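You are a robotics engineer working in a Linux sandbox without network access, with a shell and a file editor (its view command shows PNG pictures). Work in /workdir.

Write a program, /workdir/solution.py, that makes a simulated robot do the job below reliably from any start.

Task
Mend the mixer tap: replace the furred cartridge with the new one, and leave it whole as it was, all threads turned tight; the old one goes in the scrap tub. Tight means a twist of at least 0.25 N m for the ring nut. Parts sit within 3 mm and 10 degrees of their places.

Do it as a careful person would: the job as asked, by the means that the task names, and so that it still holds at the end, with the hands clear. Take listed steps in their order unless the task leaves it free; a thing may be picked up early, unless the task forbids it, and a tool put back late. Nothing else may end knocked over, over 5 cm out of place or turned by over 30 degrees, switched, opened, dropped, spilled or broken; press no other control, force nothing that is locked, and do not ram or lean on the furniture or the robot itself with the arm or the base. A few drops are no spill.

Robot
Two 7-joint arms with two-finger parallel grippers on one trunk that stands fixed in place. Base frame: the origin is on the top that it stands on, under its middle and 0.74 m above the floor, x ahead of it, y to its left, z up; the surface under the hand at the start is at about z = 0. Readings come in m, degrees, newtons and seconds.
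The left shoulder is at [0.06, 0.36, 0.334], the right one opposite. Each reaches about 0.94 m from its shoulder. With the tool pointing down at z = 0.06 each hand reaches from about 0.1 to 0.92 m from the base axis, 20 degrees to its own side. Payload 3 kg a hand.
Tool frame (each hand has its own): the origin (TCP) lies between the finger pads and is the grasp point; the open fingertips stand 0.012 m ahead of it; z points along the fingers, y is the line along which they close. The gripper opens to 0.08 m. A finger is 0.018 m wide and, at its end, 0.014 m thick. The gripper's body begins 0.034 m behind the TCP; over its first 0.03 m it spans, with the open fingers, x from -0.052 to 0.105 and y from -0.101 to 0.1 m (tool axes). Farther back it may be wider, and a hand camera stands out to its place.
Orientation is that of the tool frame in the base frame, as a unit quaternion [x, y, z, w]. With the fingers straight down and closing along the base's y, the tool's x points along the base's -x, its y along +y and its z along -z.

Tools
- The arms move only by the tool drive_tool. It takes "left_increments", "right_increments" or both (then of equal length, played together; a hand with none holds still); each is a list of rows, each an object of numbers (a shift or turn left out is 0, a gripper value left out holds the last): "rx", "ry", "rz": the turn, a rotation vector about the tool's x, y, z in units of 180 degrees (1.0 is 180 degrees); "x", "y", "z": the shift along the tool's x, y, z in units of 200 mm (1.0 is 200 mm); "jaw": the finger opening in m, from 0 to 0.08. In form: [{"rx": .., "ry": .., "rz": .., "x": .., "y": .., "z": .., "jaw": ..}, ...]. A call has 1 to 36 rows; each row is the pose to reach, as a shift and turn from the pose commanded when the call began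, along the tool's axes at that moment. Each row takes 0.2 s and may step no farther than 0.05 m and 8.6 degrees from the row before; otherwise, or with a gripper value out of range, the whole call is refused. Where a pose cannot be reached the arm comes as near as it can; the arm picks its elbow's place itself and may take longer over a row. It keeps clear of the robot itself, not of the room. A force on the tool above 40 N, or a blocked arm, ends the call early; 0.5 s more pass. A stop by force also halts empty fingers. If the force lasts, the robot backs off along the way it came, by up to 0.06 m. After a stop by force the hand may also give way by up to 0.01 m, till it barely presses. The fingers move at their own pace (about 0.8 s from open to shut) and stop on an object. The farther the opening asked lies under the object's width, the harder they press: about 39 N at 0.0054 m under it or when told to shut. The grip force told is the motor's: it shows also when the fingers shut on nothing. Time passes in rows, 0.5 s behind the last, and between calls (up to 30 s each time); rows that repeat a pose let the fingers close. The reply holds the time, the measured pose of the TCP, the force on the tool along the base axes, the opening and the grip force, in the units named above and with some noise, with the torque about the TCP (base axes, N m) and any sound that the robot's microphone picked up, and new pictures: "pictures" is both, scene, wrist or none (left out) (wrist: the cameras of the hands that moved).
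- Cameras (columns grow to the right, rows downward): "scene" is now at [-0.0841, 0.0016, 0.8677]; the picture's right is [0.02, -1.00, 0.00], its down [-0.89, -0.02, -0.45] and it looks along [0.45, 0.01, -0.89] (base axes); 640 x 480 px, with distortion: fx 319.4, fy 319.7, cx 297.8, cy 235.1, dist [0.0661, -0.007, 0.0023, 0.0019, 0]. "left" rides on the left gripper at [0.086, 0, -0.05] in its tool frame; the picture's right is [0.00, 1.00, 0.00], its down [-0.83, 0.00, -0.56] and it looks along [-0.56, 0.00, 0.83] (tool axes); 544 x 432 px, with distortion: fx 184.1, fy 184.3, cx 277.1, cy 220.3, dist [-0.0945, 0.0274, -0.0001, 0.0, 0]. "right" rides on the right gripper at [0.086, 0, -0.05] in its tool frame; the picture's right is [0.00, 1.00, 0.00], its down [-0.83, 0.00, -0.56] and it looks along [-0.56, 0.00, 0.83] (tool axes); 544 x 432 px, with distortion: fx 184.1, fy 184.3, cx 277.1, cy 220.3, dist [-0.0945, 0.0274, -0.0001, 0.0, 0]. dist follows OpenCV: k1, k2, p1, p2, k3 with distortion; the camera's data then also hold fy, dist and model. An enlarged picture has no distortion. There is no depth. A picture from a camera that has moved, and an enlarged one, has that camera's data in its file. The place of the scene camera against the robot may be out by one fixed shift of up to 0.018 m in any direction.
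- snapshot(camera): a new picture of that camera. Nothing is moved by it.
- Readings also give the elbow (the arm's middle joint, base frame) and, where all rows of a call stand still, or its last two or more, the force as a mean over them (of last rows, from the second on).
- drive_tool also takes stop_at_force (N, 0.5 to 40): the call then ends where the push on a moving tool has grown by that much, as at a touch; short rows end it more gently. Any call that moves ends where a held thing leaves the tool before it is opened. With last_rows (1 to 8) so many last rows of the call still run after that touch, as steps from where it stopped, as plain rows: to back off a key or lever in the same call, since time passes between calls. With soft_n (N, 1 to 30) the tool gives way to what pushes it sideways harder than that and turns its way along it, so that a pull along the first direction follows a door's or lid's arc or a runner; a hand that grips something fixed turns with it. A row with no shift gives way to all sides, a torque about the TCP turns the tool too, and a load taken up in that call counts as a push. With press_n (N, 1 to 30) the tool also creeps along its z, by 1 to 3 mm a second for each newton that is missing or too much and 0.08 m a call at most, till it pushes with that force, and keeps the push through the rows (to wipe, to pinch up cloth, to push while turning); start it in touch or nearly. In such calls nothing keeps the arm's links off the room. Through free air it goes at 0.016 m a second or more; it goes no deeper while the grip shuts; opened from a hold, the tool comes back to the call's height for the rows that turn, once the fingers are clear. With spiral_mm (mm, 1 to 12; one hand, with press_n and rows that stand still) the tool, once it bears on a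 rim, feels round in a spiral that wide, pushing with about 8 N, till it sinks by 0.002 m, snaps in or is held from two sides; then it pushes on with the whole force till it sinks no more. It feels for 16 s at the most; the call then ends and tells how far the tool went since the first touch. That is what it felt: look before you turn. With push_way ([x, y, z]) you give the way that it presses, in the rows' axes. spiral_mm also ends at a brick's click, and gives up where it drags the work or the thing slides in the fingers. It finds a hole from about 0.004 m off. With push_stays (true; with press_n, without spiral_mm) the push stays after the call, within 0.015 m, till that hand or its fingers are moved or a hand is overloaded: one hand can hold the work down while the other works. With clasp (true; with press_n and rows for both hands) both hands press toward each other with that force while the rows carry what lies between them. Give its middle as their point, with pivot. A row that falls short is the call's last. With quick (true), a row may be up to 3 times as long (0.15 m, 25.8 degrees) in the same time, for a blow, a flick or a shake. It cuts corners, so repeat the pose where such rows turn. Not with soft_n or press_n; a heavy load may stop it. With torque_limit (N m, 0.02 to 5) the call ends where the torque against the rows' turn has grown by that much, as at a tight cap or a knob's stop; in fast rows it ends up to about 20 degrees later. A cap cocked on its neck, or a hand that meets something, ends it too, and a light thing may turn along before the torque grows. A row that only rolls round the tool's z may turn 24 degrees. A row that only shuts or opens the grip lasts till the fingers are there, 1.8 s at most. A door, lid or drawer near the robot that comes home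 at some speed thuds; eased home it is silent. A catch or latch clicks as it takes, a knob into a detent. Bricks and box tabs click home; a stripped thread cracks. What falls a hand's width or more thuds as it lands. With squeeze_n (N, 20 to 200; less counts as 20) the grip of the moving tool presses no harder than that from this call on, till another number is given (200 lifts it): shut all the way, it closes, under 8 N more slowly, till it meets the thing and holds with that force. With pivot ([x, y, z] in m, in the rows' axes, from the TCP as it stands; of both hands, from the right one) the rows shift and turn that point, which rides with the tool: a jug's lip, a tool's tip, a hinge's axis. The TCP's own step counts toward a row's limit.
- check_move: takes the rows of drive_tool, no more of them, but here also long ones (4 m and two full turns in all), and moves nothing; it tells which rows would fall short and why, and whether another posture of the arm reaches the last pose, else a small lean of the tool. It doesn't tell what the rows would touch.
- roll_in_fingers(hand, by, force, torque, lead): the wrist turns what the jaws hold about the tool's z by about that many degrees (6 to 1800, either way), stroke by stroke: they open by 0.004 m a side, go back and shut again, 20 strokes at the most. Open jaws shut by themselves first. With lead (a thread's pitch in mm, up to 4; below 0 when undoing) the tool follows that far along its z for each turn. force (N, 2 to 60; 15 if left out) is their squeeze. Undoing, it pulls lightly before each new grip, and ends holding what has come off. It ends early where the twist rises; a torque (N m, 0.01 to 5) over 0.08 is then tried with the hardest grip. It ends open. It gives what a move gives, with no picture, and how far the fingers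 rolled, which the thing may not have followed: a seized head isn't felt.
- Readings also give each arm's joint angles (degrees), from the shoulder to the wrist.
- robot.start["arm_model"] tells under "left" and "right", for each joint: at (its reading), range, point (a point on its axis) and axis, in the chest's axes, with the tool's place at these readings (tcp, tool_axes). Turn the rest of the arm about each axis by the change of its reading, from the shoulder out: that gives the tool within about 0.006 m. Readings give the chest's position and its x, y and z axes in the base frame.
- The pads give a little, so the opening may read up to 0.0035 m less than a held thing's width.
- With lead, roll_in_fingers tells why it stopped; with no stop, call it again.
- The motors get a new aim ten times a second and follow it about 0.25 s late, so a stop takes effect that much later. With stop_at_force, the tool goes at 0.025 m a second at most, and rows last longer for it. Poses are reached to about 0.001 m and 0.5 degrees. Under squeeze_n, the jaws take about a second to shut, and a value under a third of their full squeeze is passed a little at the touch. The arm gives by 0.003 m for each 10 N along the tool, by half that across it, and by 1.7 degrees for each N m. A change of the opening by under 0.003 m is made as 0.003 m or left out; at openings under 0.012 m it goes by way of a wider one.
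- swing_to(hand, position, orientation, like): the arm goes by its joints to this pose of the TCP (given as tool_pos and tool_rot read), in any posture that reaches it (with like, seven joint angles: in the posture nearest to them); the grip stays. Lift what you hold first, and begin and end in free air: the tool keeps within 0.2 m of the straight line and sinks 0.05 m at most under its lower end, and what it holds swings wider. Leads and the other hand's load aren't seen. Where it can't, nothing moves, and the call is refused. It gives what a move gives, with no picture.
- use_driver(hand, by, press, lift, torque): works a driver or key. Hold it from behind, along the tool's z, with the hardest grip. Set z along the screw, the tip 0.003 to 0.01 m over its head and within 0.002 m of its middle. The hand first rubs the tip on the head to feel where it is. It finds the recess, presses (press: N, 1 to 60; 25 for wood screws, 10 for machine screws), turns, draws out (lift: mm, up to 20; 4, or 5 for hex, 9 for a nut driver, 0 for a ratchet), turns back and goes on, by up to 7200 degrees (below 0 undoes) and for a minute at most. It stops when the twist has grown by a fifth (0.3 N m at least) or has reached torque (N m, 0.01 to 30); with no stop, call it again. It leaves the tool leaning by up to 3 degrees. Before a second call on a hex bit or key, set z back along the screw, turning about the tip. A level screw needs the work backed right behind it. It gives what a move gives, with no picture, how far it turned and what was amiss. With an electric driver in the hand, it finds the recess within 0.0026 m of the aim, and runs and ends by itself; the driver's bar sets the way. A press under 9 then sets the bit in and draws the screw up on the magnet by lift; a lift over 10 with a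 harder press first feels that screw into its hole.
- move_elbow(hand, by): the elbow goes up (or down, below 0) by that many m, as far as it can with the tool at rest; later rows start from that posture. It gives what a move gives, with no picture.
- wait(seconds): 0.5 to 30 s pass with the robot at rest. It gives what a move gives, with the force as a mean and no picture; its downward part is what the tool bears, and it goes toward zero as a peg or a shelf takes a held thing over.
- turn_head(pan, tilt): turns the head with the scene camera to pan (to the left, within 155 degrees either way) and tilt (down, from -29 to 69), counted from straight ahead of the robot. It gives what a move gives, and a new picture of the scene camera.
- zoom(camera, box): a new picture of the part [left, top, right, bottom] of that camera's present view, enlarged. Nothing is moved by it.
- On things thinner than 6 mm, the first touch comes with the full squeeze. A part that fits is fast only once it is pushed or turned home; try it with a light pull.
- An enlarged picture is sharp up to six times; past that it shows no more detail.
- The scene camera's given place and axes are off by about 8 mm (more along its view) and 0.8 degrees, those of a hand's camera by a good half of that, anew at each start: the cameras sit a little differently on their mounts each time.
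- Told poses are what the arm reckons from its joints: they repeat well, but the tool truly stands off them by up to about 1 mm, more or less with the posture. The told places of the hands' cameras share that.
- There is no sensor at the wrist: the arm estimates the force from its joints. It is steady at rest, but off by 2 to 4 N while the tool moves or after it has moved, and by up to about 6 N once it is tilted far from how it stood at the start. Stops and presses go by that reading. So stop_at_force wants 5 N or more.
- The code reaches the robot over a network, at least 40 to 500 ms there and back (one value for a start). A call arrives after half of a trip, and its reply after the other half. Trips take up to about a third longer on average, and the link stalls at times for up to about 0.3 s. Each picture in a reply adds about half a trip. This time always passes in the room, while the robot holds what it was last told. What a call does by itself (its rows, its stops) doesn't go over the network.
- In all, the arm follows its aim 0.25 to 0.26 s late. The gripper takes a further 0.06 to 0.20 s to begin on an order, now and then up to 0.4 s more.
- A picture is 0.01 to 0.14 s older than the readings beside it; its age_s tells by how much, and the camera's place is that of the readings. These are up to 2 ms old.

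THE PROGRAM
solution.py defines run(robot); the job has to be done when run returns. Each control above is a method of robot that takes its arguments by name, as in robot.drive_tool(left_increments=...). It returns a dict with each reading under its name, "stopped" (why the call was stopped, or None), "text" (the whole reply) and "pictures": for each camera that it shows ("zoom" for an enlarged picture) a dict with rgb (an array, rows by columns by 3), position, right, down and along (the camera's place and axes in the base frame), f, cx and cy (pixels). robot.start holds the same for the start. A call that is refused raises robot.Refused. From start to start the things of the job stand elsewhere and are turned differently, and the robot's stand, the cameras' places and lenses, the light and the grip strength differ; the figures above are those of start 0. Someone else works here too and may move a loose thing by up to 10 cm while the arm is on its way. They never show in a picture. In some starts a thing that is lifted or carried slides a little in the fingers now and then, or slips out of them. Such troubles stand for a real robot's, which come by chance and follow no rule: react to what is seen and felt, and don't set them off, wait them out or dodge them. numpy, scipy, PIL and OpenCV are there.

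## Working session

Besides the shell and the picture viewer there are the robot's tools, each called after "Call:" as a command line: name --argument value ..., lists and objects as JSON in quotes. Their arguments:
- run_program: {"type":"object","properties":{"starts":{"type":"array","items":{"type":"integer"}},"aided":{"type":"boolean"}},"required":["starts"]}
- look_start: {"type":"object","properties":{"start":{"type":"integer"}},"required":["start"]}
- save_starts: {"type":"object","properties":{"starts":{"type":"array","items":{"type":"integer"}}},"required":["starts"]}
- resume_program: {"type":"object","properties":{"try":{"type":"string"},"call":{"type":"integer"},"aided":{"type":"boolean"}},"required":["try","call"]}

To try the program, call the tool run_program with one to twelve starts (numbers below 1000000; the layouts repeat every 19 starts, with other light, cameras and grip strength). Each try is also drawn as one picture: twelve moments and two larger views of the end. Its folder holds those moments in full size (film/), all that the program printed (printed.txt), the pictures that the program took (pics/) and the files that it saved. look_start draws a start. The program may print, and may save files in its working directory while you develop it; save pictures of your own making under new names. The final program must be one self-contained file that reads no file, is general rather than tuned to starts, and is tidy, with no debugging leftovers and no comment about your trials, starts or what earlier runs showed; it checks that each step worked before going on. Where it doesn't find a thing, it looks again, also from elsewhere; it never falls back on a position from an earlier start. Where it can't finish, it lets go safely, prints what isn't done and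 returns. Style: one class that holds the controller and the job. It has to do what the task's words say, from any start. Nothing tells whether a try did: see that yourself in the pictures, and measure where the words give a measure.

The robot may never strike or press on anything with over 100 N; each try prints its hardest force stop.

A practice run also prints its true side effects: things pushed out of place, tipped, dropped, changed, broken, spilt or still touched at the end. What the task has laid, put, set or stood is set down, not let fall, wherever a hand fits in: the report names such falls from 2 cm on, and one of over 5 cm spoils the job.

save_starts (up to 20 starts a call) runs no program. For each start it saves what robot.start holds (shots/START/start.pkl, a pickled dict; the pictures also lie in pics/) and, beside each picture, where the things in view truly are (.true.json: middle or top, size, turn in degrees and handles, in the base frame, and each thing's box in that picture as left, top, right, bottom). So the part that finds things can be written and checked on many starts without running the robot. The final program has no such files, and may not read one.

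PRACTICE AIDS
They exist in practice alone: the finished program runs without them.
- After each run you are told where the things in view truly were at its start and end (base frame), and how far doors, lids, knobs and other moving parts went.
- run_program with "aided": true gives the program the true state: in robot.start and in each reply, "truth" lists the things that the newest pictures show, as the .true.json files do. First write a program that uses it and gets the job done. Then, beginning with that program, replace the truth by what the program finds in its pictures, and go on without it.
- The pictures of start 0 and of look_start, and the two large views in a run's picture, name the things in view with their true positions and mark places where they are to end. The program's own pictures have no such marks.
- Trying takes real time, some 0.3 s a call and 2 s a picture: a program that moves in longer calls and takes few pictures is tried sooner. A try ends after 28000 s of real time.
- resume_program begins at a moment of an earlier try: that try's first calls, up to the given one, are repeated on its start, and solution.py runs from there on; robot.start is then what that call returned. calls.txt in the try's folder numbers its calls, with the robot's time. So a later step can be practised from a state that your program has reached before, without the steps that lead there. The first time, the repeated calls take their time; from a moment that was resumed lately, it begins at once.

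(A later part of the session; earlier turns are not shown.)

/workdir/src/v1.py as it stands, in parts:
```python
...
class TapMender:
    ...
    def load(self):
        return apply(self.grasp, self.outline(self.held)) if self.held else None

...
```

```bash
cd /workdir; ls; ls runs; wc -l src/*.py dev/*.py; cat src/v1.py
```

```text
dev
pics
runs
shots
solution.py
src
start0
002_start0
003_start0
004_start0
005_start0
006_start0
007_start0
008_start0
009_start0
010_start0
011_start0
012_start0
013_start0
014_start0
015_start0
015_start1
015_start5
016_start0
017_start0
018_start0
019_start0
020_start0
020_start1
021_start0
021_start1
021_start2
021_start3
022_start1
022_start2
022_start3
023_start2
024_start3
024_start4
024_start5
024_start6
024_start7
024_start8
025_start5
026_start5
  250 src/aid1.py
  245 src/aidlib.py
   62 src/see1.py
  244 src/v1.py
   33 src/x1.py
   27 src/x2.py
   48 dev/cal.py
   14 dev/e1.py
   16 dev/e10.py
   33 dev/e11.py
   29 dev/e12.py
   26 dev/e13.py
   19 dev/e2.py
   20 dev/e3.py
   28 dev/e4.py
   22 dev/e5.py
   19 dev/e6.py
    9 dev/e7.py
   29 dev/e8.py
   26 dev/e9.py
   43 dev/meas.py
   21 dev/mont.py
   33 dev/sv.py
   13 dev/sv2.py
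   24 dev/tri.py
  114 dev/xlib.py
 1447 total
import cv2
import numpy as np
from scipy.optimize import least_squares
from scipy.spatial.transform import Rotation

SHOULDER = np.array([0.06, -0.36])
PARTS = {
    'handle': dict(seat=0.156, height=0.031, grip=0.020, width=0.0458, radius=0.023),
    'adapter': dict(seat=0.163, height=0.016, grip=0.016, width=0.0146, radius=0.0075),
    'ring': dict(seat=0.153, height=0.010, grip=0.013, width=0.0240, radius=0.0125),
    'dome': dict(seat=0.118, height=0.034, grip=0.025, width=0.0548, radius=0.028),
    'nut': dict(seat=0.127, height=0.0144, grip=0.015, width=0.0480, radius=0.0245),
    'old': dict(seat=0.095, height=0.079, grip=0.058, width=0.0238, radius=0.018),
    'new': dict(seat=0.095, height=0.079, grip=0.058, width=0.0238, radius=0.018),
}


def frame(position=(0, 0, 0), yaw=0.0, pitch=0.0):
    out = np.eye(4)
    out[:3, :3] = Rotation.from_euler('ZY', [yaw, pitch], degrees=True).as_matrix()
    out[:3, 3] = position
    return out


def tool_frame(pose):
    return frame(pose[:3], pose[3], 180 + pose[4])


def apply(matrix, points):
    return np.asarray(points) @ matrix[:3, :3].T + matrix[:3, 3]


def wrap(angle, period=360):
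    return (angle + period / 2) % period - period / 2


def yaw_of(matrix):
    return np.degrees(np.arctan2(-matrix[0, 1], matrix[1, 1]))


def bearing(position):
    return np.degrees(np.arctan2(position[1] - SHOULDER[1], position[0] - SHOULDER[0]))


def grid(*axes):
    return np.stack(np.meshgrid(*axes, indexing='ij'), -1).reshape(-1, len(axes))


def raised(pose, by):
    return np.asarray(pose) + [0, 0, by, 0, 0]


class TapMender:
    def __init__(self, robot):
        self.robot = robot
        self.now = dict(robot.start)
        self.where = {}
        self.on_tap = ['old', 'nut', 'dome', 'ring', 'adapter', 'handle']
        self.held = None
        self.grasp = None
        self.resync()

    # ---- readings
    def ask(self, control, **arguments):
        reply = getattr(self.robot, control)(**arguments)
        self.now.update({key: value for key, value in reply.items() if key.startswith(('right_', 'left_'))})
        return reply

    def tool(self, hand='right'):
        out = frame(self.now[hand + '_tool_pos'])
        out[:3, :3] = Rotation.from_quat(self.now[hand + '_tool_rot']).as_matrix()
        return out

    def pose_of(self, matrix, near=None):
        yaw = yaw_of(matrix)
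        along = frame(yaw=-yaw)[:3, :3] @ matrix[:3, 2]
        near = bearing(matrix[:3, 3]) + 58 if near is None else near
        return np.r_[matrix[:3, 3], near + wrap(yaw - near), np.degrees(np.arctan2(-along[0], -along[2]))]

    def resync(self):
        self.aim = self.tool()
        self.at = self.pose_of(self.aim, bearing(self.aim[:3, 3]) + 14 - self.now['right_joint angles'][6])

    # ---- motion
    @staticmethod
    def rows(base, poses, jaw=None):
        rows, last = [], np.zeros(3)
        for pose in poses:
            step = np.linalg.inv(base) @ tool_frame(pose)
            turn = Rotation.from_matrix(step[:3, :3]).as_rotvec() / np.pi
            around = turn - 2 * turn / max(np.linalg.norm(turn), 1e-9)
            last = min(turn, around, key=lambda option: np.linalg.norm(option - last)) if turn.any() else turn
            rows.append(dict(zip(('x', 'y', 'z', 'rx', 'ry', 'rz'), map(float, np.r_[step[:3, 3] / 0.2, last]))))
            if jaw is not None:
                rows[-1]['jaw'] = float(jaw)
        return rows

    @staticmethod
    def between(start, goals, step, turn):
        poses = []
        for goal in goals:
            change = np.asarray(goal) - start
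            count = max(1, int(np.ceil(max(np.linalg.norm(change[:3]) / step, np.hypot(*change[3:]) / turn) - 1e-6)))
            poses += [start + change * (i + 1) / count for i in range(count)]
            start = poses[-1]
        return poses

    def drive(self, *goals, step=0.03, turn=8.0, rest=0, jaw=None, **how):
        poses = self.between(self.at, goals, step, turn)
        poses += poses[-1:] * rest
        while poses:
            count = 1
            while count < min(36, len(poses)) and abs(poses[count][3] - self.at[3]) < 165:
                count += 1
            batch, poses = np.array(poses[:count]), poses[count:]
            rows = self.rows(self.aim, batch, jaw)
            reply = self.ask('drive_tool', right_increments=rows, **how)
            if 'out of reach' in reply['text'] or ('passed its limit' in reply['text'] and 'stop_at_force' not in how):
                self.resync()
                raise RuntimeError('the arm was stopped on its way: ' + (reply['stopped'] or 'out of reach'))
            if reply['stopped'] or 'press_n' in how:
                if "on the row's line" in reply['text']:
                    self.at[:3] = batch[-1, :2].tolist() + [self.tool()[2, 3]]
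                    self.aim = tool_frame(self.at)
                else:
                    self.resync()
                return reply
            self.at = batch[-1]
            self.aim = tool_frame(self.at)
        return reply

    def jaws(self, opening, rest=0, **how):
        self.ask('drive_tool', right_increments=[{'jaw': float(opening)}] * (1 + rest), **how)
        return self.now['right_gripper_width']

    def settle(self):
        goal = self.at.copy()
        for _ in range(3):
            error = self.tool()[:3, 3] - goal[:3]
            if np.linalg.norm(error[:2]) < 0.0004 and abs(error[2]) < 0.001:
                break
            self.aim[:3, 3] += 0.7 * error
            self.drive(goal, rest=1)

    def raise_elbow(self):
        elbow = self.now['right_elbow']
        side = apply(np.linalg.inv(frame([*SHOULDER, 0], bearing(self.at))), elbow)[1]
        if abs(side) > 0.07:
            goal = self.at
            self.ask('move_elbow', hand='right', by=0.2)
            self.resync()
            self.drive(goal)

    def follow(self, way, **how):
        self.drive(*way[:-1], **how)
        self.raise_elbow()
        self.drive(way[-1], **how)

    def reaches(self, goals, start=None):
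        poses = self.between(self.at, goals, 1.0, 60)
        reply = self.ask('check_move', right_increments=self.rows(self.aim, poses))
        return 'every row is in reach' in reply['text']

    def park_left(self):
        start = self.tool('left')
        here = np.r_[start[:3, 3], yaw_of(start), 0]
        goal = np.array([0.36, 0.86, max(here[2], 0.48), 60, 0])
        poses = self.between(here, [np.r_[here[:2], goal[2], here[3:]], goal], 0.04, 8)
        self.ask('drive_tool', left_increments=self.rows(start, poses))

    # ---- clearance
    def obstacles(self, skip=()):
        boxes = []
        for name, place in self.where.items():
            if name in skip:
                continue
            if name == 'tap':
                sizes = [(-.052, .052, -.087, .087, .037), (-.124, 0, -.015, .015, .097), (-.028, .028, -.028, .028, .118)]
            elif name == 'leaflet':
                sizes = [(-.0965 + .134 * i / 10, .1, -.21, .21, .265 * (i + 1) / 10) for i in range(10)]
            elif name == 'tub':
                sizes = [(-.066, -.056, -.066, .066, .04), (.056, .066, -.066, .066, .04),
                         (-.066, .066, -.066, -.056, .04), (-.066, .066, .056, .066, .04)]
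            else:
                points = self.outline(name)
                place = frame(place[:3, 3] * [1, 1, 0], yaw_of(place))
                points = apply(np.linalg.inv(place) @ self.where[name], points)
                low, high = points.min(0), points.max(0)
                sizes = [(low[0], high[0], low[1], high[1], high[2])]
            boxes += [(np.linalg.inv(place), size) for size in sizes]
        return boxes

    @staticmethod
    def outline(name):
        part = PARTS[name]
        side = [-part['radius'], 0, part['radius']]
        points = grid(side, side, [0, part['height']])
        if name == 'handle':
            points = np.r_[points, grid(np.linspace(-.096, -.02, 8), [-.008, .008], [.022, .036])]
        return points

    def gap(self, poses, jaw, skip=(), load=None):
        half = jaw / 2
        fingers = np.array([(x, side * (half + out), z) for x in (-.009, 0, .009) for side in (-1, 1)
                            for out, z in ((0, .012), (.007, .012), (.014, .012), (.02, -.005), (.027, -.02))])
        body = np.r_[grid(np.linspace(-.032, .032, 5), np.linspace(-.101, .101, 15), [-.034]),
                     grid(np.linspace(-.052, .105, 12), [-.025, 0, .025], [-.034]),
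                     grid([-.052, .052, .105], [-.04, .04], [-.1]), grid([-.032, .032], [-.101, .101], [-.1]),
                     grid([-.065, 0, .065], [-.065, 0, .065], [-.14, -.24])]
        hand = np.r_[fingers, body] if load is None else np.r_[fingers, body, load]
        wrist = np.array([(0.16 * np.cos(angle), 0.16 * np.sin(angle), z) for angle in np.radians(np.arange(110, 251, 20)) for z in (0, 0.08)])
        points = [apply(tool_frame(pose), hand) for pose in poses]
        points += [apply(frame(apply(tool_frame(pose), (0, 0, -0.15)), bearing(pose)), wrist) for pose in poses]
        return self.room(np.concatenate(points), skip)

    def room(self, points, skip=()):
        least = 1.0
        for inverse, (x0, x1, y0, y1, top) in self.obstacles(skip):
            x, y, _ = apply(inverse, points).T
            out = np.stack([np.maximum(x0 - x, x - x1), np.maximum(y0 - y, y - y1), points[:, 2] - top])
            least = min(least, (np.linalg.norm(np.maximum(out, 0), axis=0) + np.minimum(out.max(0), 0)).min())
        return least

    def load(self):
        return apply(self.grasp, self.outline(self.held)) if self.held else None

    def route(self, goal, then=()):
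        jaw, load = self.now['right_gripper_width'], self.load()
        middle = [0.38, -0.08]
        for via in ([], [np.r_[middle, 0, self.at[3], 0], np.r_[middle, 0, goal[3], 0]]):
            level = np.array([self.at, *via, goal])
            for height in max(self.at[2], goal[2]) + np.arange(0, 0.4, 0.015):
                level[:, 2] = height
                if self.gap(self.between(level[0], level, 0.015, 8), jaw, load=load) > 0.015:
                    if self.reaches([*level, goal, *then]):
                        return [*level, goal]
                    break
        return None

    def travel(self, goal, jaw=None):
        way = self.route(goal)
        if way is None:
            raise RuntimeError(f'no free way to {np.round(goal, 3)}')
        return self.follow(way, jaw=jaw)
```

```bash
cd /workdir; cat src/see1.py; cat src/aid1.py
```

```text
def as_picture(p, camera=None):
    if camera is None:
        camera = frame(p['position'])
        camera[:3, :3] = np.array([p['right'], p['down'], p['along']]).T
    return dict(rgb=p['rgb'], camera=camera, f=np.array([p['f'], p.get('fy', p['f'])]), c=np.array([p['cx'], p['cy']]), dist=p.get('dist'))

def project(picture, points):
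    seen = apply(np.linalg.inv(picture['camera']), points)
    flat = seen[..., :2] / np.maximum(seen[..., 2:], 1e-3)
    if picture['dist'] is not None:
        square = np.minimum((flat ** 2).sum(-1, keepdims=True), 4)
        flat = flat * (1 + picture['dist'][0] * square + picture['dist'][1] * square ** 2)
    return flat * picture['f'] + picture['c']

def sample(image, pixels):
    flat = pixels.reshape(-1, 2).astype(np.float32)
    flat = np.pad(flat, ((0, -len(flat) % 1024), (0, 0))).reshape(-1, 1024, 2)
    out = cv2.remap(image, flat, None, cv2.INTER_LINEAR)
    return out.reshape(-1, *image.shape[2:])[:pixels.size // 2].reshape(pixels.shape[:-1] + image.shape[2:])

def ramp(value, low, high):
    return np.clip((value - low) / (high - low), 0, 1).astype(np.float32)

def colours(picture, table=None):
    light = np.log(cv2.GaussianBlur(picture['rgb'].astype(np.float32), (0, 0), 0.8) + 8)
    if table is None:
        seen = sample(light, project(picture, grid(np.arange(.12, .42, .01), np.arange(-.3, .3, .01), [0])))
        table = np.median(seen[seen[:, 0] > 0], 0)
    red, green, blue = np.moveaxis(light - table, -1, 0)
    return dict(wood=ramp(red - green, .06, .14) * ramp(green - blue, .02, .08) * ramp(red - green, .5, .35),
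                grey=ramp(blue - red, .09, .15) * ramp(blue - red, .4, .3) * ramp(green, -.05, -.25),
                pale=ramp(blue - red, .04, .09), blue=ramp(blue - red, .4, .6),
                table=ramp(abs(blue - red), .09, .04))

def template(name):
    if name == 'leaflet':
        def face(up, across): return np.array([(-.0965 + .134 * u, y, .265 * u) for u in up for y in across])
        inside = np.r_[face([.03], np.linspace(-.2, .2, 21)), face(np.linspace(.1, .6, 8), [-.2, .2])]
        outside = np.r_[grid([-.105], np.linspace(-.2, .2, 21), [0]), face(np.linspace(.1, .6, 8), [-.22, .22])]
        return [('pale', inside, .5), ('table', outside, .5), ('pale', face(np.linspace(.1, .9, 6), np.linspace(-.16, .16, 6)), .3)]
    def rim(x, y, z):
        t = np.linspace(-1, 1, 9)
        return np.r_[grid([-x, x], y * t, [z]), grid(x * t, [-y, y], [z])]
    if name == 'tub':
        return [('grey', rim(.057, .057, .035), .4), ('grey', rim(.035, .035, .02), .3), ('table', rim(.082, .082, .02), .3)]
    if name == 'tap':
        return [('wood', rim(.043, .058, .035), .5), ('wood', rim(.03, .045, .035), .3), ('table', rim(.068, .083, .02), .3)]

def match(picture, maps, name, centre, span, step, yaws):
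    shifts = grid(np.arange(-span[0], span[0] + 1e-9, step), np.arange(-span[1], span[1] + 1e-9, step), [0]) + centre
    best = (-1, None)
    for yaw in yaws:
        score = sum(weight * sample(maps[key], project(picture, shifts[:, None] + apply(frame(yaw=yaw), points))).mean(1) for key, points, weight in template(name))
        if score.max() > best[0]: best = (score.max(), frame(shifts[score.argmax()], yaw))
    return best

def spot(picture, name):
    maps = colours(picture)
    centre, span, yaws = {'leaflet': ((.6, 0, 0), (.25, .42), np.arange(-45, 46, 5)), 'tub': ((.33, 0, 0), (.25, .4), np.arange(-45, 45, 15)), 'tap': ((.35, 0, 0), (.25, .4), np.arange(-45, 45, 15))}[name]
    _, place = match(picture, maps, name, centre, span, .012, yaws)
    return match(picture, maps, name, place[:3, 3], (.021, .021), .003, yaw_of(place) + np.arange(-9, 10, 1.5))

import pickle, time
np.set_printoptions(precision=4, suppress=True, linewidth=200)
NAMES = {'new cartridge':'new','furred cartridge':'old','ring nut':'nut','dome cover':'dome','hot stop ring':'ring','stem adapter':'adapter','mixer handle':'handle','scrap tub':'tub','leaflet':'leaflet'}
OFF = {'handle':(-.0365,0,.018),'new':(-.0013,0,.0395),'old':(-.0013,0,.0395)}
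class Slip(Exception): pass
class Aided(TapMender):
    def __init__(self, robot):
        self.truth={}; self.log=[]; self.t=0
        super().__init__(robot)
        self.note(robot.start)
    def note(self, r):
        self.t=r.get('time_s',self.t)
        self.seen=[NAMES[t['name']] for t in r.get('truth') or []]
        for t in r.get('truth') or []: self.truth[NAMES[t['name']]]=t
    def ask(self, control, **kw):
        r=super().ask(control, **kw); self.note(r)
        extra=[x for x in r["text"].split("\n") if not x.startswith(("right joints allow","left joints allow",'left_','right_','chest','head pan','time_s','every row','hardest press','stops so far'))]
        if extra and control not in ('zoom','snapshot','move_elbow') and not (len(extra)==1 and 'as much as was asked' in extra[0]): print('     ',self.t,control,[e.replace("; the commanded pose now lies on the row's line, as far along as the tool got",'').replace('the force on the tool changed by as much as was asked','force')[:230] for e in extra], 'z',self.now['right_tool_pos'][2],'F',self.now['right_wrist_force'],'w',self.now['right_gripper_width'])
        if control=='drive_tool' and self.held and r['stopped'] and 'left the tool' in r['stopped']: self.slipped=True; self.resync(); raise Slip
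        return r
    def true(self, name):
        t=self.truth[name]
        if name=='tub': return frame((t.get('top') or t['centre'])[:2]+[0], t['yaw']+90)
        if name=='leaflet': return frame(t['centre'][:2]+[0], t['yaw']+90)
        return frame(t['centre'], t['yaw']+90)@frame(-np.array(OFF.get(name,(0,0,PARTS[name]['height']/2))))
    def keep(self, tag, pic):
        d={k:v for k,v in pic.items() if k!='rgb'}
        d['png']=cv2.imencode('.png',pic['rgb'])[1].tobytes()
        self.log.append(dict(tag=tag,pic=d,tool=self.tool(),jaw=self.now['right_gripper_width'],truth={k:self.truth[k] for k in self.seen},t=self.t))
    def wide(self, tag, cam='right'):
        self.keep(tag, self.ask('snapshot',camera=cam)['pictures'][cam])
    def close(self, tag, P, half):
        p=self.lens=getattr(self,'lens',None) or self.robot.snapshot(camera='right')['pictures']['right']
        A=np.array([[0,1,0],[-.828,0,-.5607],[-.5607,0,.828]])
        c=A@(apply(np.linalg.inv(self.tool()),P)-[.086,0,-.05]); u=c[:2]/c[2]; r2=u@u
        u=u*(1+p['dist'][0]*r2+p['dist'][1]*r2*r2)*p['f']+[p['cx'],p['cy']]
        hw=max(half*p['f']/c[2],36)
        box=[int(np.clip(b,0,m)) for b,m in zip([u[0]-hw*1.26,u[1]-hw,u[0]+hw*1.26,u[1]+hw],(544,432,544,432))]
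        self.keep(tag,self.ask('zoom',camera='right',box=box)['pictures']['zoom'])
    def look(self, tag, name):
        part=PARTS[name]
        self.close(tag+' '+name, apply(self.where[name],(-.02 if name=='handle' else 0,0,part['height']/2)), {'handle':.065,'new':.05,'old':.05}.get(name,part['radius']+.018))
        if name not in self.seen: self.wide(tag+'-wide '+name)
        if name not in self.seen: print('   not seen',name); return False
        W=self.true(name); d=np.linalg.norm(W[:3,3]-self.where[name][:3,3])
        if d>.0025 or self.truth[name]['tilt']>2 or (name!='nut' and abs(wrap(yaw_of(W)-yaw_of(self.where[name])))>4):
            print(f'   !! {tag} {name} off by {d*1000:.0f} mm', self.where[name][:3,3], round(yaw_of(self.where[name])), '->', W[:3,3], round(yaw_of(W)), 'tilt', self.truth[name]['tilt'])
            self.where[name]=W
            return d<.005
        return True
    def in_hand(self, tag):
        name=self.held; part=PARTS[name]
        self.close(tag+' '+name, apply(self.tool()@self.grasp,(0,0,part['height']/2)), {'handle':.05,'new':.05,'old':.05}.get(name,part['radius']+.014))
        G=np.linalg.inv(self.tool())@self.true(name); d=G[:3,3]-self.grasp[:3,3]; tilt=self.truth[name]['tilt']
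        if np.linalg.norm(d)>.002 or tilt>1:
            print(f'   !! {tag} {name} in hand shifted', (d*1000).round(1), 'tilt', tilt, 'yaw', round(wrap(yaw_of(self.true(name))-yaw_of(self.tool()@self.grasp))),'w',self.now['right_gripper_width'],'g',self.now['right_grasp_force'])
            self.grasp[:3,3]=G[:3,3]
    def grasp_pose(self, name, place, yaw, lean):
        z=max(place[2,3]+PARTS[name]['grip'], place[2,3]+.001+.012*np.cos(np.radians(lean))+.009*abs(np.sin(np.radians(lean))))
        return self.pose_of(tool_frame([*place[:2,3],z,yaw,lean]))
    def opening(self,name): return min(.08,PARTS[name]['width']+.024)
    def options(self, name, place):
        turns={'adapter':[0,90,-90,180],'handle':[0,20,-20,40,-40,180]}.get(name,[0,15,-15,30,-30,45,-45,60,-60,75,-75,90,-90,105,-105,120,-120,135,-135,150,-150,165,-165,180])
        out=[]
        for lean in (0,15,30):
            for t in turns:
                pose=self.grasp_pose(name,place,yaw_of(place)+t,lean)
                a=pose[3]-bearing(pose)
                if not -88<a<205: continue
                if np.hypot(*(apply(tool_frame(pose),(0,0,-.21))[:2]-SHOULDER))<.265: continue
                g=self.gap([pose],self.opening(name),skip=[name]+(self.on_tap if name in self.on_tap else []))
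                if g>.008: out.append((abs(t)+3*lean+2000*max(0,.025-g),pose))
        return [p for _,p in sorted(out,key=lambda o:o[0])]
    def pick(self, name, onward=None):
        for _ in range(4):
            for pose in self.options(name,self.where[name]):
                if onward is not None and not onward(np.linalg.inv(tool_frame(pose))@self.where[name]): continue
                hover=raised(pose,PARTS[name]['height']-PARTS[name]['grip']+.04)
                way=self.route(hover,[pose])
                if way: break
            else: raise RuntimeError('no grasp '+name)
            print(f'{self.t} pick {name} {pose.round(3)}')
            self.follow(way,jaw=self.opening(name))
            if self.look('hover',name):
                pose=self.grasp_pose(name,self.where[name],pose[3],pose[4])
                self.drive(raised(pose,.01),step=.015); self.settle()
                self.drive(pose,step=.005,stop_at_force=8)
                w=self.jaws(0,1)
                if abs(w-PARTS[name]['width'])<.003: break
                print('   !! grip width',w); self.jaws(self.opening(name)); self.drive(hover); self.look('missed',name)
        else: raise RuntimeError('cannot pick '+name)
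        self.held=name; self.grasp=np.linalg.inv(tool_frame(self.at))@self.where.pop(name)
        if name in self.on_tap: self.on_tap.remove(name)
        self.in_hand('gripped')
    def carry_pose(self, place, grasp=None):
        return self.pose_of(place@np.linalg.inv(self.grasp if grasp is None else grasp))
    def free_spot(self, name, grasp):
        best=[]
        for x,y in grid(np.arange(.16,.66,.02),np.arange(-.40,.3,.02)):
            r=np.hypot(x-SHOULDER[0],y-SHOULDER[1])
            if not .3<r<.72 or np.hypot(x,y)<.22 or np.hypot(x-.06,y-.36)<.3 or x>self.where['tap'][0,3]+.3: continue
            if np.abs(apply(np.linalg.inv(self.where['tub']),(x,y,0))[:2]).max()<.07: continue
            place=frame((x,y,0),yaw_of(self.where['tap']))
            room=self.room(apply(place,self.outline(name)*[1,1,0]))
            if room>.018: best.append((np.hypot(*(self.where['tap'][:2,3]-[x,y]))-10*min(room,.05),place))
        for _,place in sorted(best,key=lambda b:b[0]):
            pose=self.carry_pose(place,grasp)
            if self.gap([pose],self.opening(name))>.006 and self.gap([pose],.08,skip=[n for n in self.where if n not in ('tap','leaflet','new')])>.025: return place
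        raise RuntimeError('no spot')
    def release(self, name, tag):
        self.where[name]=tool_frame(self.at)@self.grasp; self.held=None
        self.jaws(self.opening(name))
        self.drive(raised(self.at,PARTS[name]['height']-PARTS[name]['grip']+.04),step=.015)
        self.look(tag,name)
    def put(self, place):
        name=self.held
        self.travel(raised(self.carry_pose(place),.03))
        self.in_hand('carried')
        pose=self.carry_pose(place)
        self.drive(raised(pose,.008),step=.01)
        self.drive(raised(pose,.003),step=.003); self.drive(raised(pose,-.005),step=.001,stop_at_force=5)
        self.release(name,'put')
    def tub_place(self, grasp):
        return frame(self.where['tub'][:3,3]+[0,0,.004],0)
    def unscrew(self):
        T=self.where['tap'][:2,3]; low=bearing(T)-20; z=self.at[2]; turned=0
        P=lambda yaw,z: np.r_[T,z,yaw,0]
        for i in range(14):
            if i or abs(self.at[3]-low)>30:
                self.held=None; self.jaws(.062); self.drive(P(low,z),turn=8); self.raise_elbow(); self.jaws(0); self.held='nut'
            z+=.0015*135/360; turned+=135
            self.drive(P(self.at[3]+135,z))
            if turned>900:
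                if not self.drive(P(self.at[3],z+.006),step=.002,stop_at_force=8)['stopped']: break
                self.drive(P(self.at[3],z))
        else: raise RuntimeError('nut not off')
        print('   nut off after',turned)
        self.grasp=np.linalg.inv(tool_frame(self.at))@frame(np.r_[T,self.at[2]-.015],self.at[3])
        self.in_hand('unscrewed')
    def screw(self):
        T=self.where['tap'][:2,3]; high=bearing(T)+115; z=self.at[2]; turned=0; self.held=None
        P=lambda yaw,z: np.r_[T,z,yaw,0]
        for i in range(14):
            if i: self.jaws(.062); self.drive(P(high,z)); self.raise_elbow(); self.jaws(0)
            by=135 if i else 60
            z=max(z-.0015*by/360,.1415); y=self.at[3]
            r=self.drive(P(y-by,z-.001),turn=6,torque_limit=.3); turned+=y-self.at[3]
            if r['stopped']: break
        y=self.at[3]
        for _ in range(3):
            self.drive(P(self.at[3]-20,self.at[2]),turn=1,torque_limit=.3); self.ask('wait',seconds=.5); m=self.now['right_moment'][2]
            if m<-.6: break
        self.jaws(.07,1); print('   nut on after',round(turned),round(y-self.at[3]),'twist',m,self.now['right_moment'][2],'z',self.at[2])
    def lift(self, name):
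        self.drive(raised(self.at,.012),step=.003)
        top=max([PARTS[n]['seat']+PARTS[n]['height'] for n in self.on_tap]+[.135])
        foot=(tool_frame(self.at)@self.grasp)[2,3]
        self.drive(raised(self.at,top+.015-foot),step=.01)
        self.in_hand('lifted')
    def after_slip(self):
        name=self.held; self.held=None
        print('   !!!! SLIP',name,'at',self.at, self.now['right_gripper_width'])
        self.ask('wait',seconds=2)
        self.wide('slip '+name); self.wide('slip-scene '+name,'scene')
        if name not in self.seen:
            self.travel(self.pose_of(tool_frame([.45,-.4,.4,0,0]))); self.wide('slip-scene2 '+name,'scene')
        print('   truth',self.truth[name], name in self.seen)
        self.where[name]=self.true(name)
        if self.truth[name]['tilt']>5 or self.where[name][2,3]>.01: raise RuntimeError('fallen '+name)
    def strip(self, name):
        try:
            def fits(g):
                for yaw in (0,30,60,90,-30,120):
                    pose=self.carry_pose(frame(self.where['tub'][:3,3]+[0,0,.004],yaw),g)
                    if np.hypot(*(apply(tool_frame(pose),(0,0,-.21))[:2]-SHOULDER))>.27 and self.gap([pose],.05)>.006 and self.route(raised(pose,.06),[pose]):
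                        self.bin=frame(self.where['tub'][:3,3]+[0,0,.004],yaw); return True
            self.pick(name, fits if name=='old' else None)
            if name=='nut': self.unscrew()
            self.lift(name)
            if name=='old':
                self.travel(raised(self.carry_pose(self.bin),.08)); self.wide('tub'); W=self.true('tub')
                if np.linalg.norm(W[:2,3]-self.where['tub'][:2,3])>.003: print('   !! tub moved',W[:3,3]); self.where['tub']=W; self.bin[:2,3]=W[:2,3]
                self.put(self.bin)
            else: self.put(self.free_spot(name,self.grasp))
        except Slip:
            self.after_slip()
    def seat(self,name): return self.where['tap']@frame((0,0,PARTS[name]['seat']))
    def fit(self, name):
        for _ in range(4):
            try:
                self.pick(name)
                self.drive(raised(self.at,.02),step=.01); self.in_hand('picked')
                pose=self.carry_pose(self.seat(name))
                if name=='new' and (abs(wrap(pose[3]-yaw_of(self.where['tap'])))>31 or abs(pose[4])>1):
                    print('   restage')
                    place=self.free_spot(name,np.linalg.inv(tool_frame([0,0,.058,0,0])))
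                    for t in (0,30,-30,60,-60,90,-90):
                        p=self.carry_pose(place@frame(yaw=t))
                        if self.gap([p],.05)>.01 and self.route(raised(p,.03),[p]): break
                    self.put(place@frame(yaw=t)); continue
                top=max([PARTS[n]['seat']+PARTS[n]['height'] for n in self.on_tap]+[.135])
                up=top+.012-PARTS[name]['seat']
                self.travel(raised(pose,up)); self.in_hand('over')
                pose=self.carry_pose(self.seat(name))
                self.drive(raised(pose,up-.008),step=.005); self.settle()
                self.drive(raised(pose,-.004),step=.002,stop_at_force=8)
                print(f'   {name} touch at {(self.tool()[2,3]-pose[2])*1000:.1f} mm over seat; lateral',((self.tool()[:2,3]-pose[:2])*1000).round(1))
                if name=='nut':
                    self.screw()
                    self.on_tap.append(name); self.where[name]=self.seat(name)
                    self.drive(np.r_[pose[:2],self.at[2],self.at[3],0],jaw=.08); self.drive(raised(self.at,.06),step=.015); self.drive(np.r_[self.at[:3],0,0]); self.look('fitted',name); print('   nut',self.truth['nut']); return
                if name in ('dome','adapter','handle'):
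                    self.drive(self.at,rest=8,press_n=28)
                    print(f'   {name} pressed to {(self.tool()[2,3]-pose[2])*1000:.1f} mm', self.now['right_wrist_force'])
                    self.grasp=np.linalg.inv(tool_frame(self.at))@self.seat(name)
                self.on_tap.append(name); self.release(name,'fitted'); 
                print('   ',name,self.truth[name]['centre'],self.truth[name]['foot_top_z'],self.truth[name]['yaw'],self.truth[name]['tilt'])
                self.where[name]=self.seat(name)
                return
            except Slip:
                self.after_slip()
    def job(self):
        tap=self.true('dome'); tap[2,3]=0; tap[:2,3]=tap[:2,3].round(3)
        self.where['tap']=tap
        for n in self.on_tap: self.where[n]=self.seat(n)
        self.park_left()
        self.drive(np.r_[self.at[:2],max(self.at[2],.4),self.at[3:]],[.5,-.45,.42,0,0])
        self.wide('survey','scene')
        self.keep('survey-zoom',self.ask('zoom',camera='scene',box=[140,100,460,340])['pictures']['zoom'])
        self.where['tub']=self.true('tub')
        pic=as_picture(self.ask('snapshot',camera='scene')['pictures']['scene'])
        self.where['leaflet']=spot(pic,'leaflet')[1]; self.where['leaflet'][:2,3]+=tap[:2,3]-spot(pic,'tap')[1][:2,3]
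        for k,p in enumerate([[.36,-.2,.36,0,0],[.38,.08,.36,0,0]]):
            self.travel(np.array(p,float)); self.wide('survey%d'%k)
        self.where['new']=self.true('new')
        for off,z,yaw in [((0,0),.27,0),((0,0),.215,0),((.06,0),.23,0),((0,0),.215,90),((.06,0),.23,90),((0,0),.215,180),((0,0),.27,180)]:
            goal=np.r_[apply(frame(tap[:3,3],yaw),[*off,z]),yaw,0]
            way=self.route(goal)
            if way is None: print('   calib view out',off,z,yaw); continue
            self.drive(*way,rest=1); self.close('calib',apply(tap,(-.005,0,.187)),.035)
        for n in ('handle','adapter','ring','dome','nut','old'): self.strip(n)
        for n in ('new','nut','dome','ring','adapter','handle'): self.fit(n)
        self.drive(raised(self.at,.05))

def run(robot):
    a=Aided(robot)
    try: a.job(); print('DONE')
    except RuntimeError as e: print('FAILED',e)
    finally: pickle.dump(a.log,open('log.pkl','wb')); print('.'*1500)
```

```bash
cd /workdir; ls runs/026_start5 runs/026_start5/film; cat runs/026_start5/printed.txt | cut -c1-250 | tail -40; cat dev/mont.py; cat dev/cal.py; cat src/x2.py
```

```text
runs/026_start5:
calls.txt
film
film.png
log.pkl
pics
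printed.txt
solution.py

runs/026_start5/film:
00_277s.png
01_292s.png
02_325s.png
03_343s.png
04_362s.png
05_381s.png
06_425s.png
07_449s.png
08_475s.png
09_500s.png
10_554s.png
11_556s.png
   not seen dome
499.9 pick dome [ 0.635 -0.298  0.214  0.    -0.   ]
   not seen dome
cannot pick dome
503.6 pick handle [ 0.24  0.04  0.02  0.   -0.  ]
   not seen handle
512.4 pick handle [ 0.24  0.04  0.02  0.   -0.  ]
   not seen handle
516.9 pick handle [ 0.24  0.04  0.02  0.   -0.  ]
   not seen handle
519.2 pick handle [ 0.24  0.04  0.02  0.   -0.  ]
   not seen handle
cannot pick handle
521.6 pick handle [ 0.24  0.04  0.02  0.   -0.  ]
   not seen handle
523.9 pick handle [ 0.24  0.04  0.02  0.   -0.  ]
   not seen handle
526.2 pick handle [ 0.24  0.04  0.02  0.   -0.  ]
   not seen handle
528.5 pick handle [ 0.24  0.04  0.02  0.   -0.  ]
   not seen handle
cannot pick handle
532.1 pick new [  0.405   0.009   0.058 116.     -0.   ]
   not seen new
537.6 pick new [  0.405   0.009   0.058 116.     -0.   ]
   not seen new
540.0 pick new [  0.405   0.009   0.058 116.     -0.   ]
   not seen new
542.4 pick new [  0.405   0.009   0.058 116.     -0.   ]
   not seen new
cannot pick new
544.8 pick new [  0.405   0.009   0.058 116.     -0.   ]
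   not seen new
547.1 pick new [  0.405   0.009   0.058 116.     -0.   ]
   not seen new
549.5 pick new [  0.405   0.009   0.058 116.     -0.   ]
   not seen new
551.9 pick new [  0.405   0.009   0.058 116.     -0.   ]
   not seen new
cannot pick new
import sys, glob, numpy as np
from PIL import Image, ImageDraw
def mont(files, out, cols=3, w=640, h=480):
    rows=(len(files)+cols-1)//cols
    M=Image.new('RGB',(cols*w,rows*h))
    for i,f in enumerate(files):
        im=Image.open(f).convert('RGB'); im.thumbnail((w,h))
        d=ImageDraw.Draw(im); d.text((3,3),f.split('/')[-1],fill=(255,0,255))
        M.paste(im,((i%cols)*w,(i//cols)*h))
    M.save(out)
if __name__=='__main__':
    run=glob.glob(f'/workdir/runs/{sys.argv[1]}*')[0]
    fs=sorted(glob.glob(run+'/pics/*.png'))
    fs=[f for f in fs if not f.split('/')[-1].startswith('000')]
    a=int(sys.argv[2]) if len(sys.argv)>2 else 0
    b=int(sys.argv[3]) if len(sys.argv)>3 else 999
    cols=int(sys.argv[4]) if len(sys.argv)>4 else 3
    sc=float(sys.argv[5]) if len(sys.argv)>5 else 1
    fs=[f for f in fs if a<=int(f.split('/')[-1].split('_')[0])<=b]
    print([f.split('/')[-1] for f in fs])
    mont(fs,'/tmp/m.png',cols,int(640*sc),int(480*sc))
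import pickle, sys, numpy as np, cv2
from scipy.spatial.transform import Rotation as Rot
from scipy.optimize import least_squares
np.set_printoptions(precision=4, suppress=True, linewidth=200)
def proj(p,P):
    c=(P-p['position'])@axes(p); return c[...,:2]/c[...,2:]*p['f']+[p['cx'],p['cy']]
def dots(pic,T):
    res=.0001; g=np.arange(-300,301)*res
    P=np.stack([*np.meshgrid(T[0]+g,T[1]+g),np.full((601,601),.187)],-1)
    uv=proj(pic,P).astype(np.float32)
    im=cv2.remap(pic['rgb'].astype(np.float32),uv[...,0],uv[...,1],cv2.INTER_LINEAR,borderMode=cv2.BORDER_REPLICATE)+10
    r,gr,b=im.transpose(2,0,1)
    k=np.hypot(*np.mgrid[-40:41,-40:41])*res
    ker=(k<.0023)/(k<.0023).sum()-((k>.003)&(k<.004))/((k>.003)&(k<.004)).sum()
    out=[]
    for ch,lin in ((np.log(r/gr),r-gr),(np.log(b/r),b-r)):
        s=cv2.filter2D(ch,-1,ker.astype(np.float32)); 
        if out:
            d=np.hypot(*(np.mgrid[:601,:601]-np.array(out[0][::-1])[:,None,None]))*res; s[abs(d-.008)>.0015]=-1
        j,i=np.unravel_index(s.argmax(),s.shape)
        w=lin[j-40:j+41,i-40:i+41]; lo=np.median(w[(k>.0032)&(k<.004)]); hi=np.median(w[k<.0018])
        w=np.clip(((w-lo)/(hi-lo)-.25)/.5,0,1)*(k<.0035)
        yy,xx=np.mgrid[-40:41,-40:41]
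        out.append([i+(w*xx).sum()/w.sum(),j+(w*yy).sum()/w.sum()])
    out=np.array(out)
    return proj(pic,np.c_[T[:2]+(out-300)*res,[.187,.187]])
def axes(p): return np.array([p['right'],p['down'],p['along']]).T
def solve(log, uv, idx, zfix=.187, verbose=True):
    def res(v, idx=idx):
        dR=Rot.from_rotvec(v[:3]).as_matrix(); dt=v[3:6]
        P=np.array([[v[6],v[7],zfix],[v[8],v[9],zfix]]); o=[]
        for i in idx:
            p=log[i]['pic']; A=axes(p); c=(P-p['position']-A@dt)@(A@dR)
            o.append(((c[:,:2]/c[:,2:]-(uv[i]-[p['cx'],p['cy']])/p['f'])*c[:,2:]).ravel()*1000)
        return np.concatenate(o)
    T=log[0]['T']
    s=least_squares(res,np.r_[np.zeros(6),T[0],T[1],T[0],T[1]])
    return s.x, res(s.x, range(len(log))).reshape(-1,4)
if __name__=='__main__':
    d=pickle.load(open(sys.argv[1],'rb')); log=d['log']
    for l in log: l['T']=d['T']
    uv=[dots(l['pic'],d['T']) for l in log]
    for l in log[::4]:
        R=Rot.from_quat(l['rot']).as_matrix(); print('mount', R.T@(l['pic']['position']-l['pos']), (R.T@axes(l['pic']))[:,2], l['pic']['f'], l['pic']['rgb'].shape)
    for idx in (range(len(log)), [0,2,3,4,5,9,14], [1,2,3,7,9,14],[0,2,9,14,15],[0,2,3,9,10,14,15]):
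        v,r=solve(log,uv,list(idx))
        print(list(idx),'\n  rot deg',np.degrees(v[:3]),'t mm',v[3:6]*1000,'dots',(v[6:].reshape(2,2)-d['T'][:2]).ravel()*1000,'rms',r.std())
        if len(idx)>10: print(r.round(2))
def run(robot):
    a=Aided(robot); rng=np.random.default_rng(0)
    a.jaws(.08); a.drive(np.r_[a.at[:2],.3,a.at[3:]],[.36,-.1,.3,0,0]); a.wide('w'); a.drive([.36,.1,.3,0,0]); a.wide('w')
    a.where={n:a.true(n) for n in a.truth}; a.on_tap=['old']
    a.where['tap']=frame((.355,.2,0)); a.where['leaflet']=frame((.643,.177,0),6)
    for name in ('nut','ring','adapter','dome','handle','new'):
        for h,step in ((.19,.03),(.19,.02),(.1,.03),(.1,.02),(.19,.03),(.05,.02)):
            try: a.pick(name)
            except RuntimeError as e: print(e); break
            z=a.at[2]; a.held=None
            a.drive(np.r_[a.at[:2],z+max(h,.1),a.at[3:]])
            C=np.array([.52,-.33]); t=rng.uniform(0,6.28); u=np.array([np.cos(t),np.sin(t)])
            y=a.at[3] if name!='handle' else 0
            a.drive(np.r_[C-u*step*4,z+max(h,.1),y,0],np.r_[C-u*step*4,z+h,y,0])
            poses=[np.r_[C+u*step*(i-3),z+h,y,0] for i in range(7)]
            rows=a.rows(a.aim,poses)
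            for r in rows[1:]: r['jaw']=PARTS[name]['width']+.012
            a.ask('drive_tool',right_increments=rows); a.resync(); a.at[4]=0
            a.drive([.46,-.3,.3,0,0]); a.ask('wait',seconds=1); a.wide('drop')
            t=a.truth[name]; print('DROP',name,h,step,name in a.seen,t['centre'],t['yaw'],t['tilt'])
            a.where[name]=a.true(name)
            if t['tilt']>3 or name not in a.seen: break
        if a.truth[name]['tilt']<=3:
            try:
                a.pick(name); a.drive(raised(a.at,.03)); a.put(frame({'nut':(.45,-.12,0),'ring':(.38,-.1,0),'adapter':(.3,-.02,0),'dome':(.52,-.05,0),'handle':(.3,-.32,0),'new':(.42,0,0)}[name],0))
            except RuntimeError as e: print(e); a.held=None; a.jaws(.08)
    pickle.dump(a.log,open('log.pkl','wb'))
```

```bash
cd /workdir; python3 - <<'E'
import pickle,glob
for f in sorted(glob.glob('runs/*/log.pkl')):
    L=pickle.load(open(f,'rb')); print(f,len(L))
L=pickle.load(open('runs/024_start3/log.pkl','rb'))
print([l['tag'] for l in L])
print(L[5]['pic'].keys(), L[5]['truth'])
E
```

```text
runs/018_start0/log.pkl 2
runs/019_start0/log.pkl 24
runs/020_start0/log.pkl 33
runs/020_start1/log.pkl 33
runs/021_start0/log.pkl 35
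runs/021_start1/log.pkl 35
runs/021_start2/log.pkl 34
runs/021_start3/log.pkl 2
runs/022_start1/log.pkl 73
runs/022_start2/log.pkl 72
runs/022_start3/log.pkl 36
runs/024_start3/log.pkl 73
runs/024_start4/log.pkl 35
runs/024_start5/log.pkl 73
runs/024_start6/log.pkl 73
runs/024_start7/log.pkl 37
runs/024_start8/log.pkl 38
runs/026_start5/log.pkl 73
['survey', 'survey-zoom', 'survey0', 'survey1', 'calib', 'calib', 'calib', 'calib', 'calib', 'calib', 'calib', 'hover handle', 'gripped handle', 'lifted handle', 'carried handle', 'put handle', 'hover adapter', 'gripped adapter', 'lifted adapter', 'carried adapter', 'put adapter', 'hover ring', 'gripped ring', 'lifted ring', 'carried ring', 'put ring', 'hover dome', 'gripped dome', 'lifted dome', 'carried dome', 'put dome', 'hover nut', 'gripped nut', 'unscrewed nut', 'lifted nut', 'carried nut', 'put nut', 'hover old', 'gripped old', 'lifted old', 'tub', 'carried old', 'put old', 'hover new', 'gripped new', 'picked new', 'over new', 'fitted new', 'hover nut', 'gripped nut', 'picked nut', 'over nut', 'fitted nut', 'hover dome', 'gripped dome', 'picked dome', 'over dome', 'fitted dome', 'hover ring', 'gripped ring', 'picked ring', 'over ring', 'fitted ring', 'hover adapter', 'gripped adapter', 'picked adapter', 'over adapter', 'fitted adapter', 'hover handle', 'gripped handle', 'picked handle', 'over handle', 'fitted handle']
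dict_keys(['position', 'right', 'down', 'along', 'f', 'cx', 'cy', 'age_s', 'png']) {'new': {'name': 'new cartridge', 'centre': [0.36, 0.01, 0.04], 'size': [0.035, 0.037, 0.079], 'yaw': -115.0, 'tilt': 0, 'foot_top_z': [0.0, 0.079]}, 'dome': {'name': 'dome cover', 'centre': [0.355, 0.15, 0.135], 'size': [0.056, 0.056, 0.034], 'yaw': -90.0, 'tilt': 0, 'foot_top_z': [0.118, 0.152]}, 'handle': {'name': 'mixer handle', 'centre': [0.318, 0.15, 0.174], 'size': [0.046, 0.119, 0.036], 'yaw': -90.0, 'tilt': 0, 'foot_top_z': [0.156, 0.192]}, 'tub': {'name': 'scrap tub', 'centre': [0.369, -0.174, 0.02], 'size': [0.13, 0.13, 0.04], 'yaw': -167.0, 'tilt': 0, 'foot_top_z': [0.0, 0.04]}, 'leaflet': {'name': 'leaflet', 'centre': [0.67, 0.094, 0.133], 'size': [0.42, 0.193, 0.265], 'yaw': -90.0, 'tilt': 0, 'foot_top_z': [0.0, 0.265]}}
```

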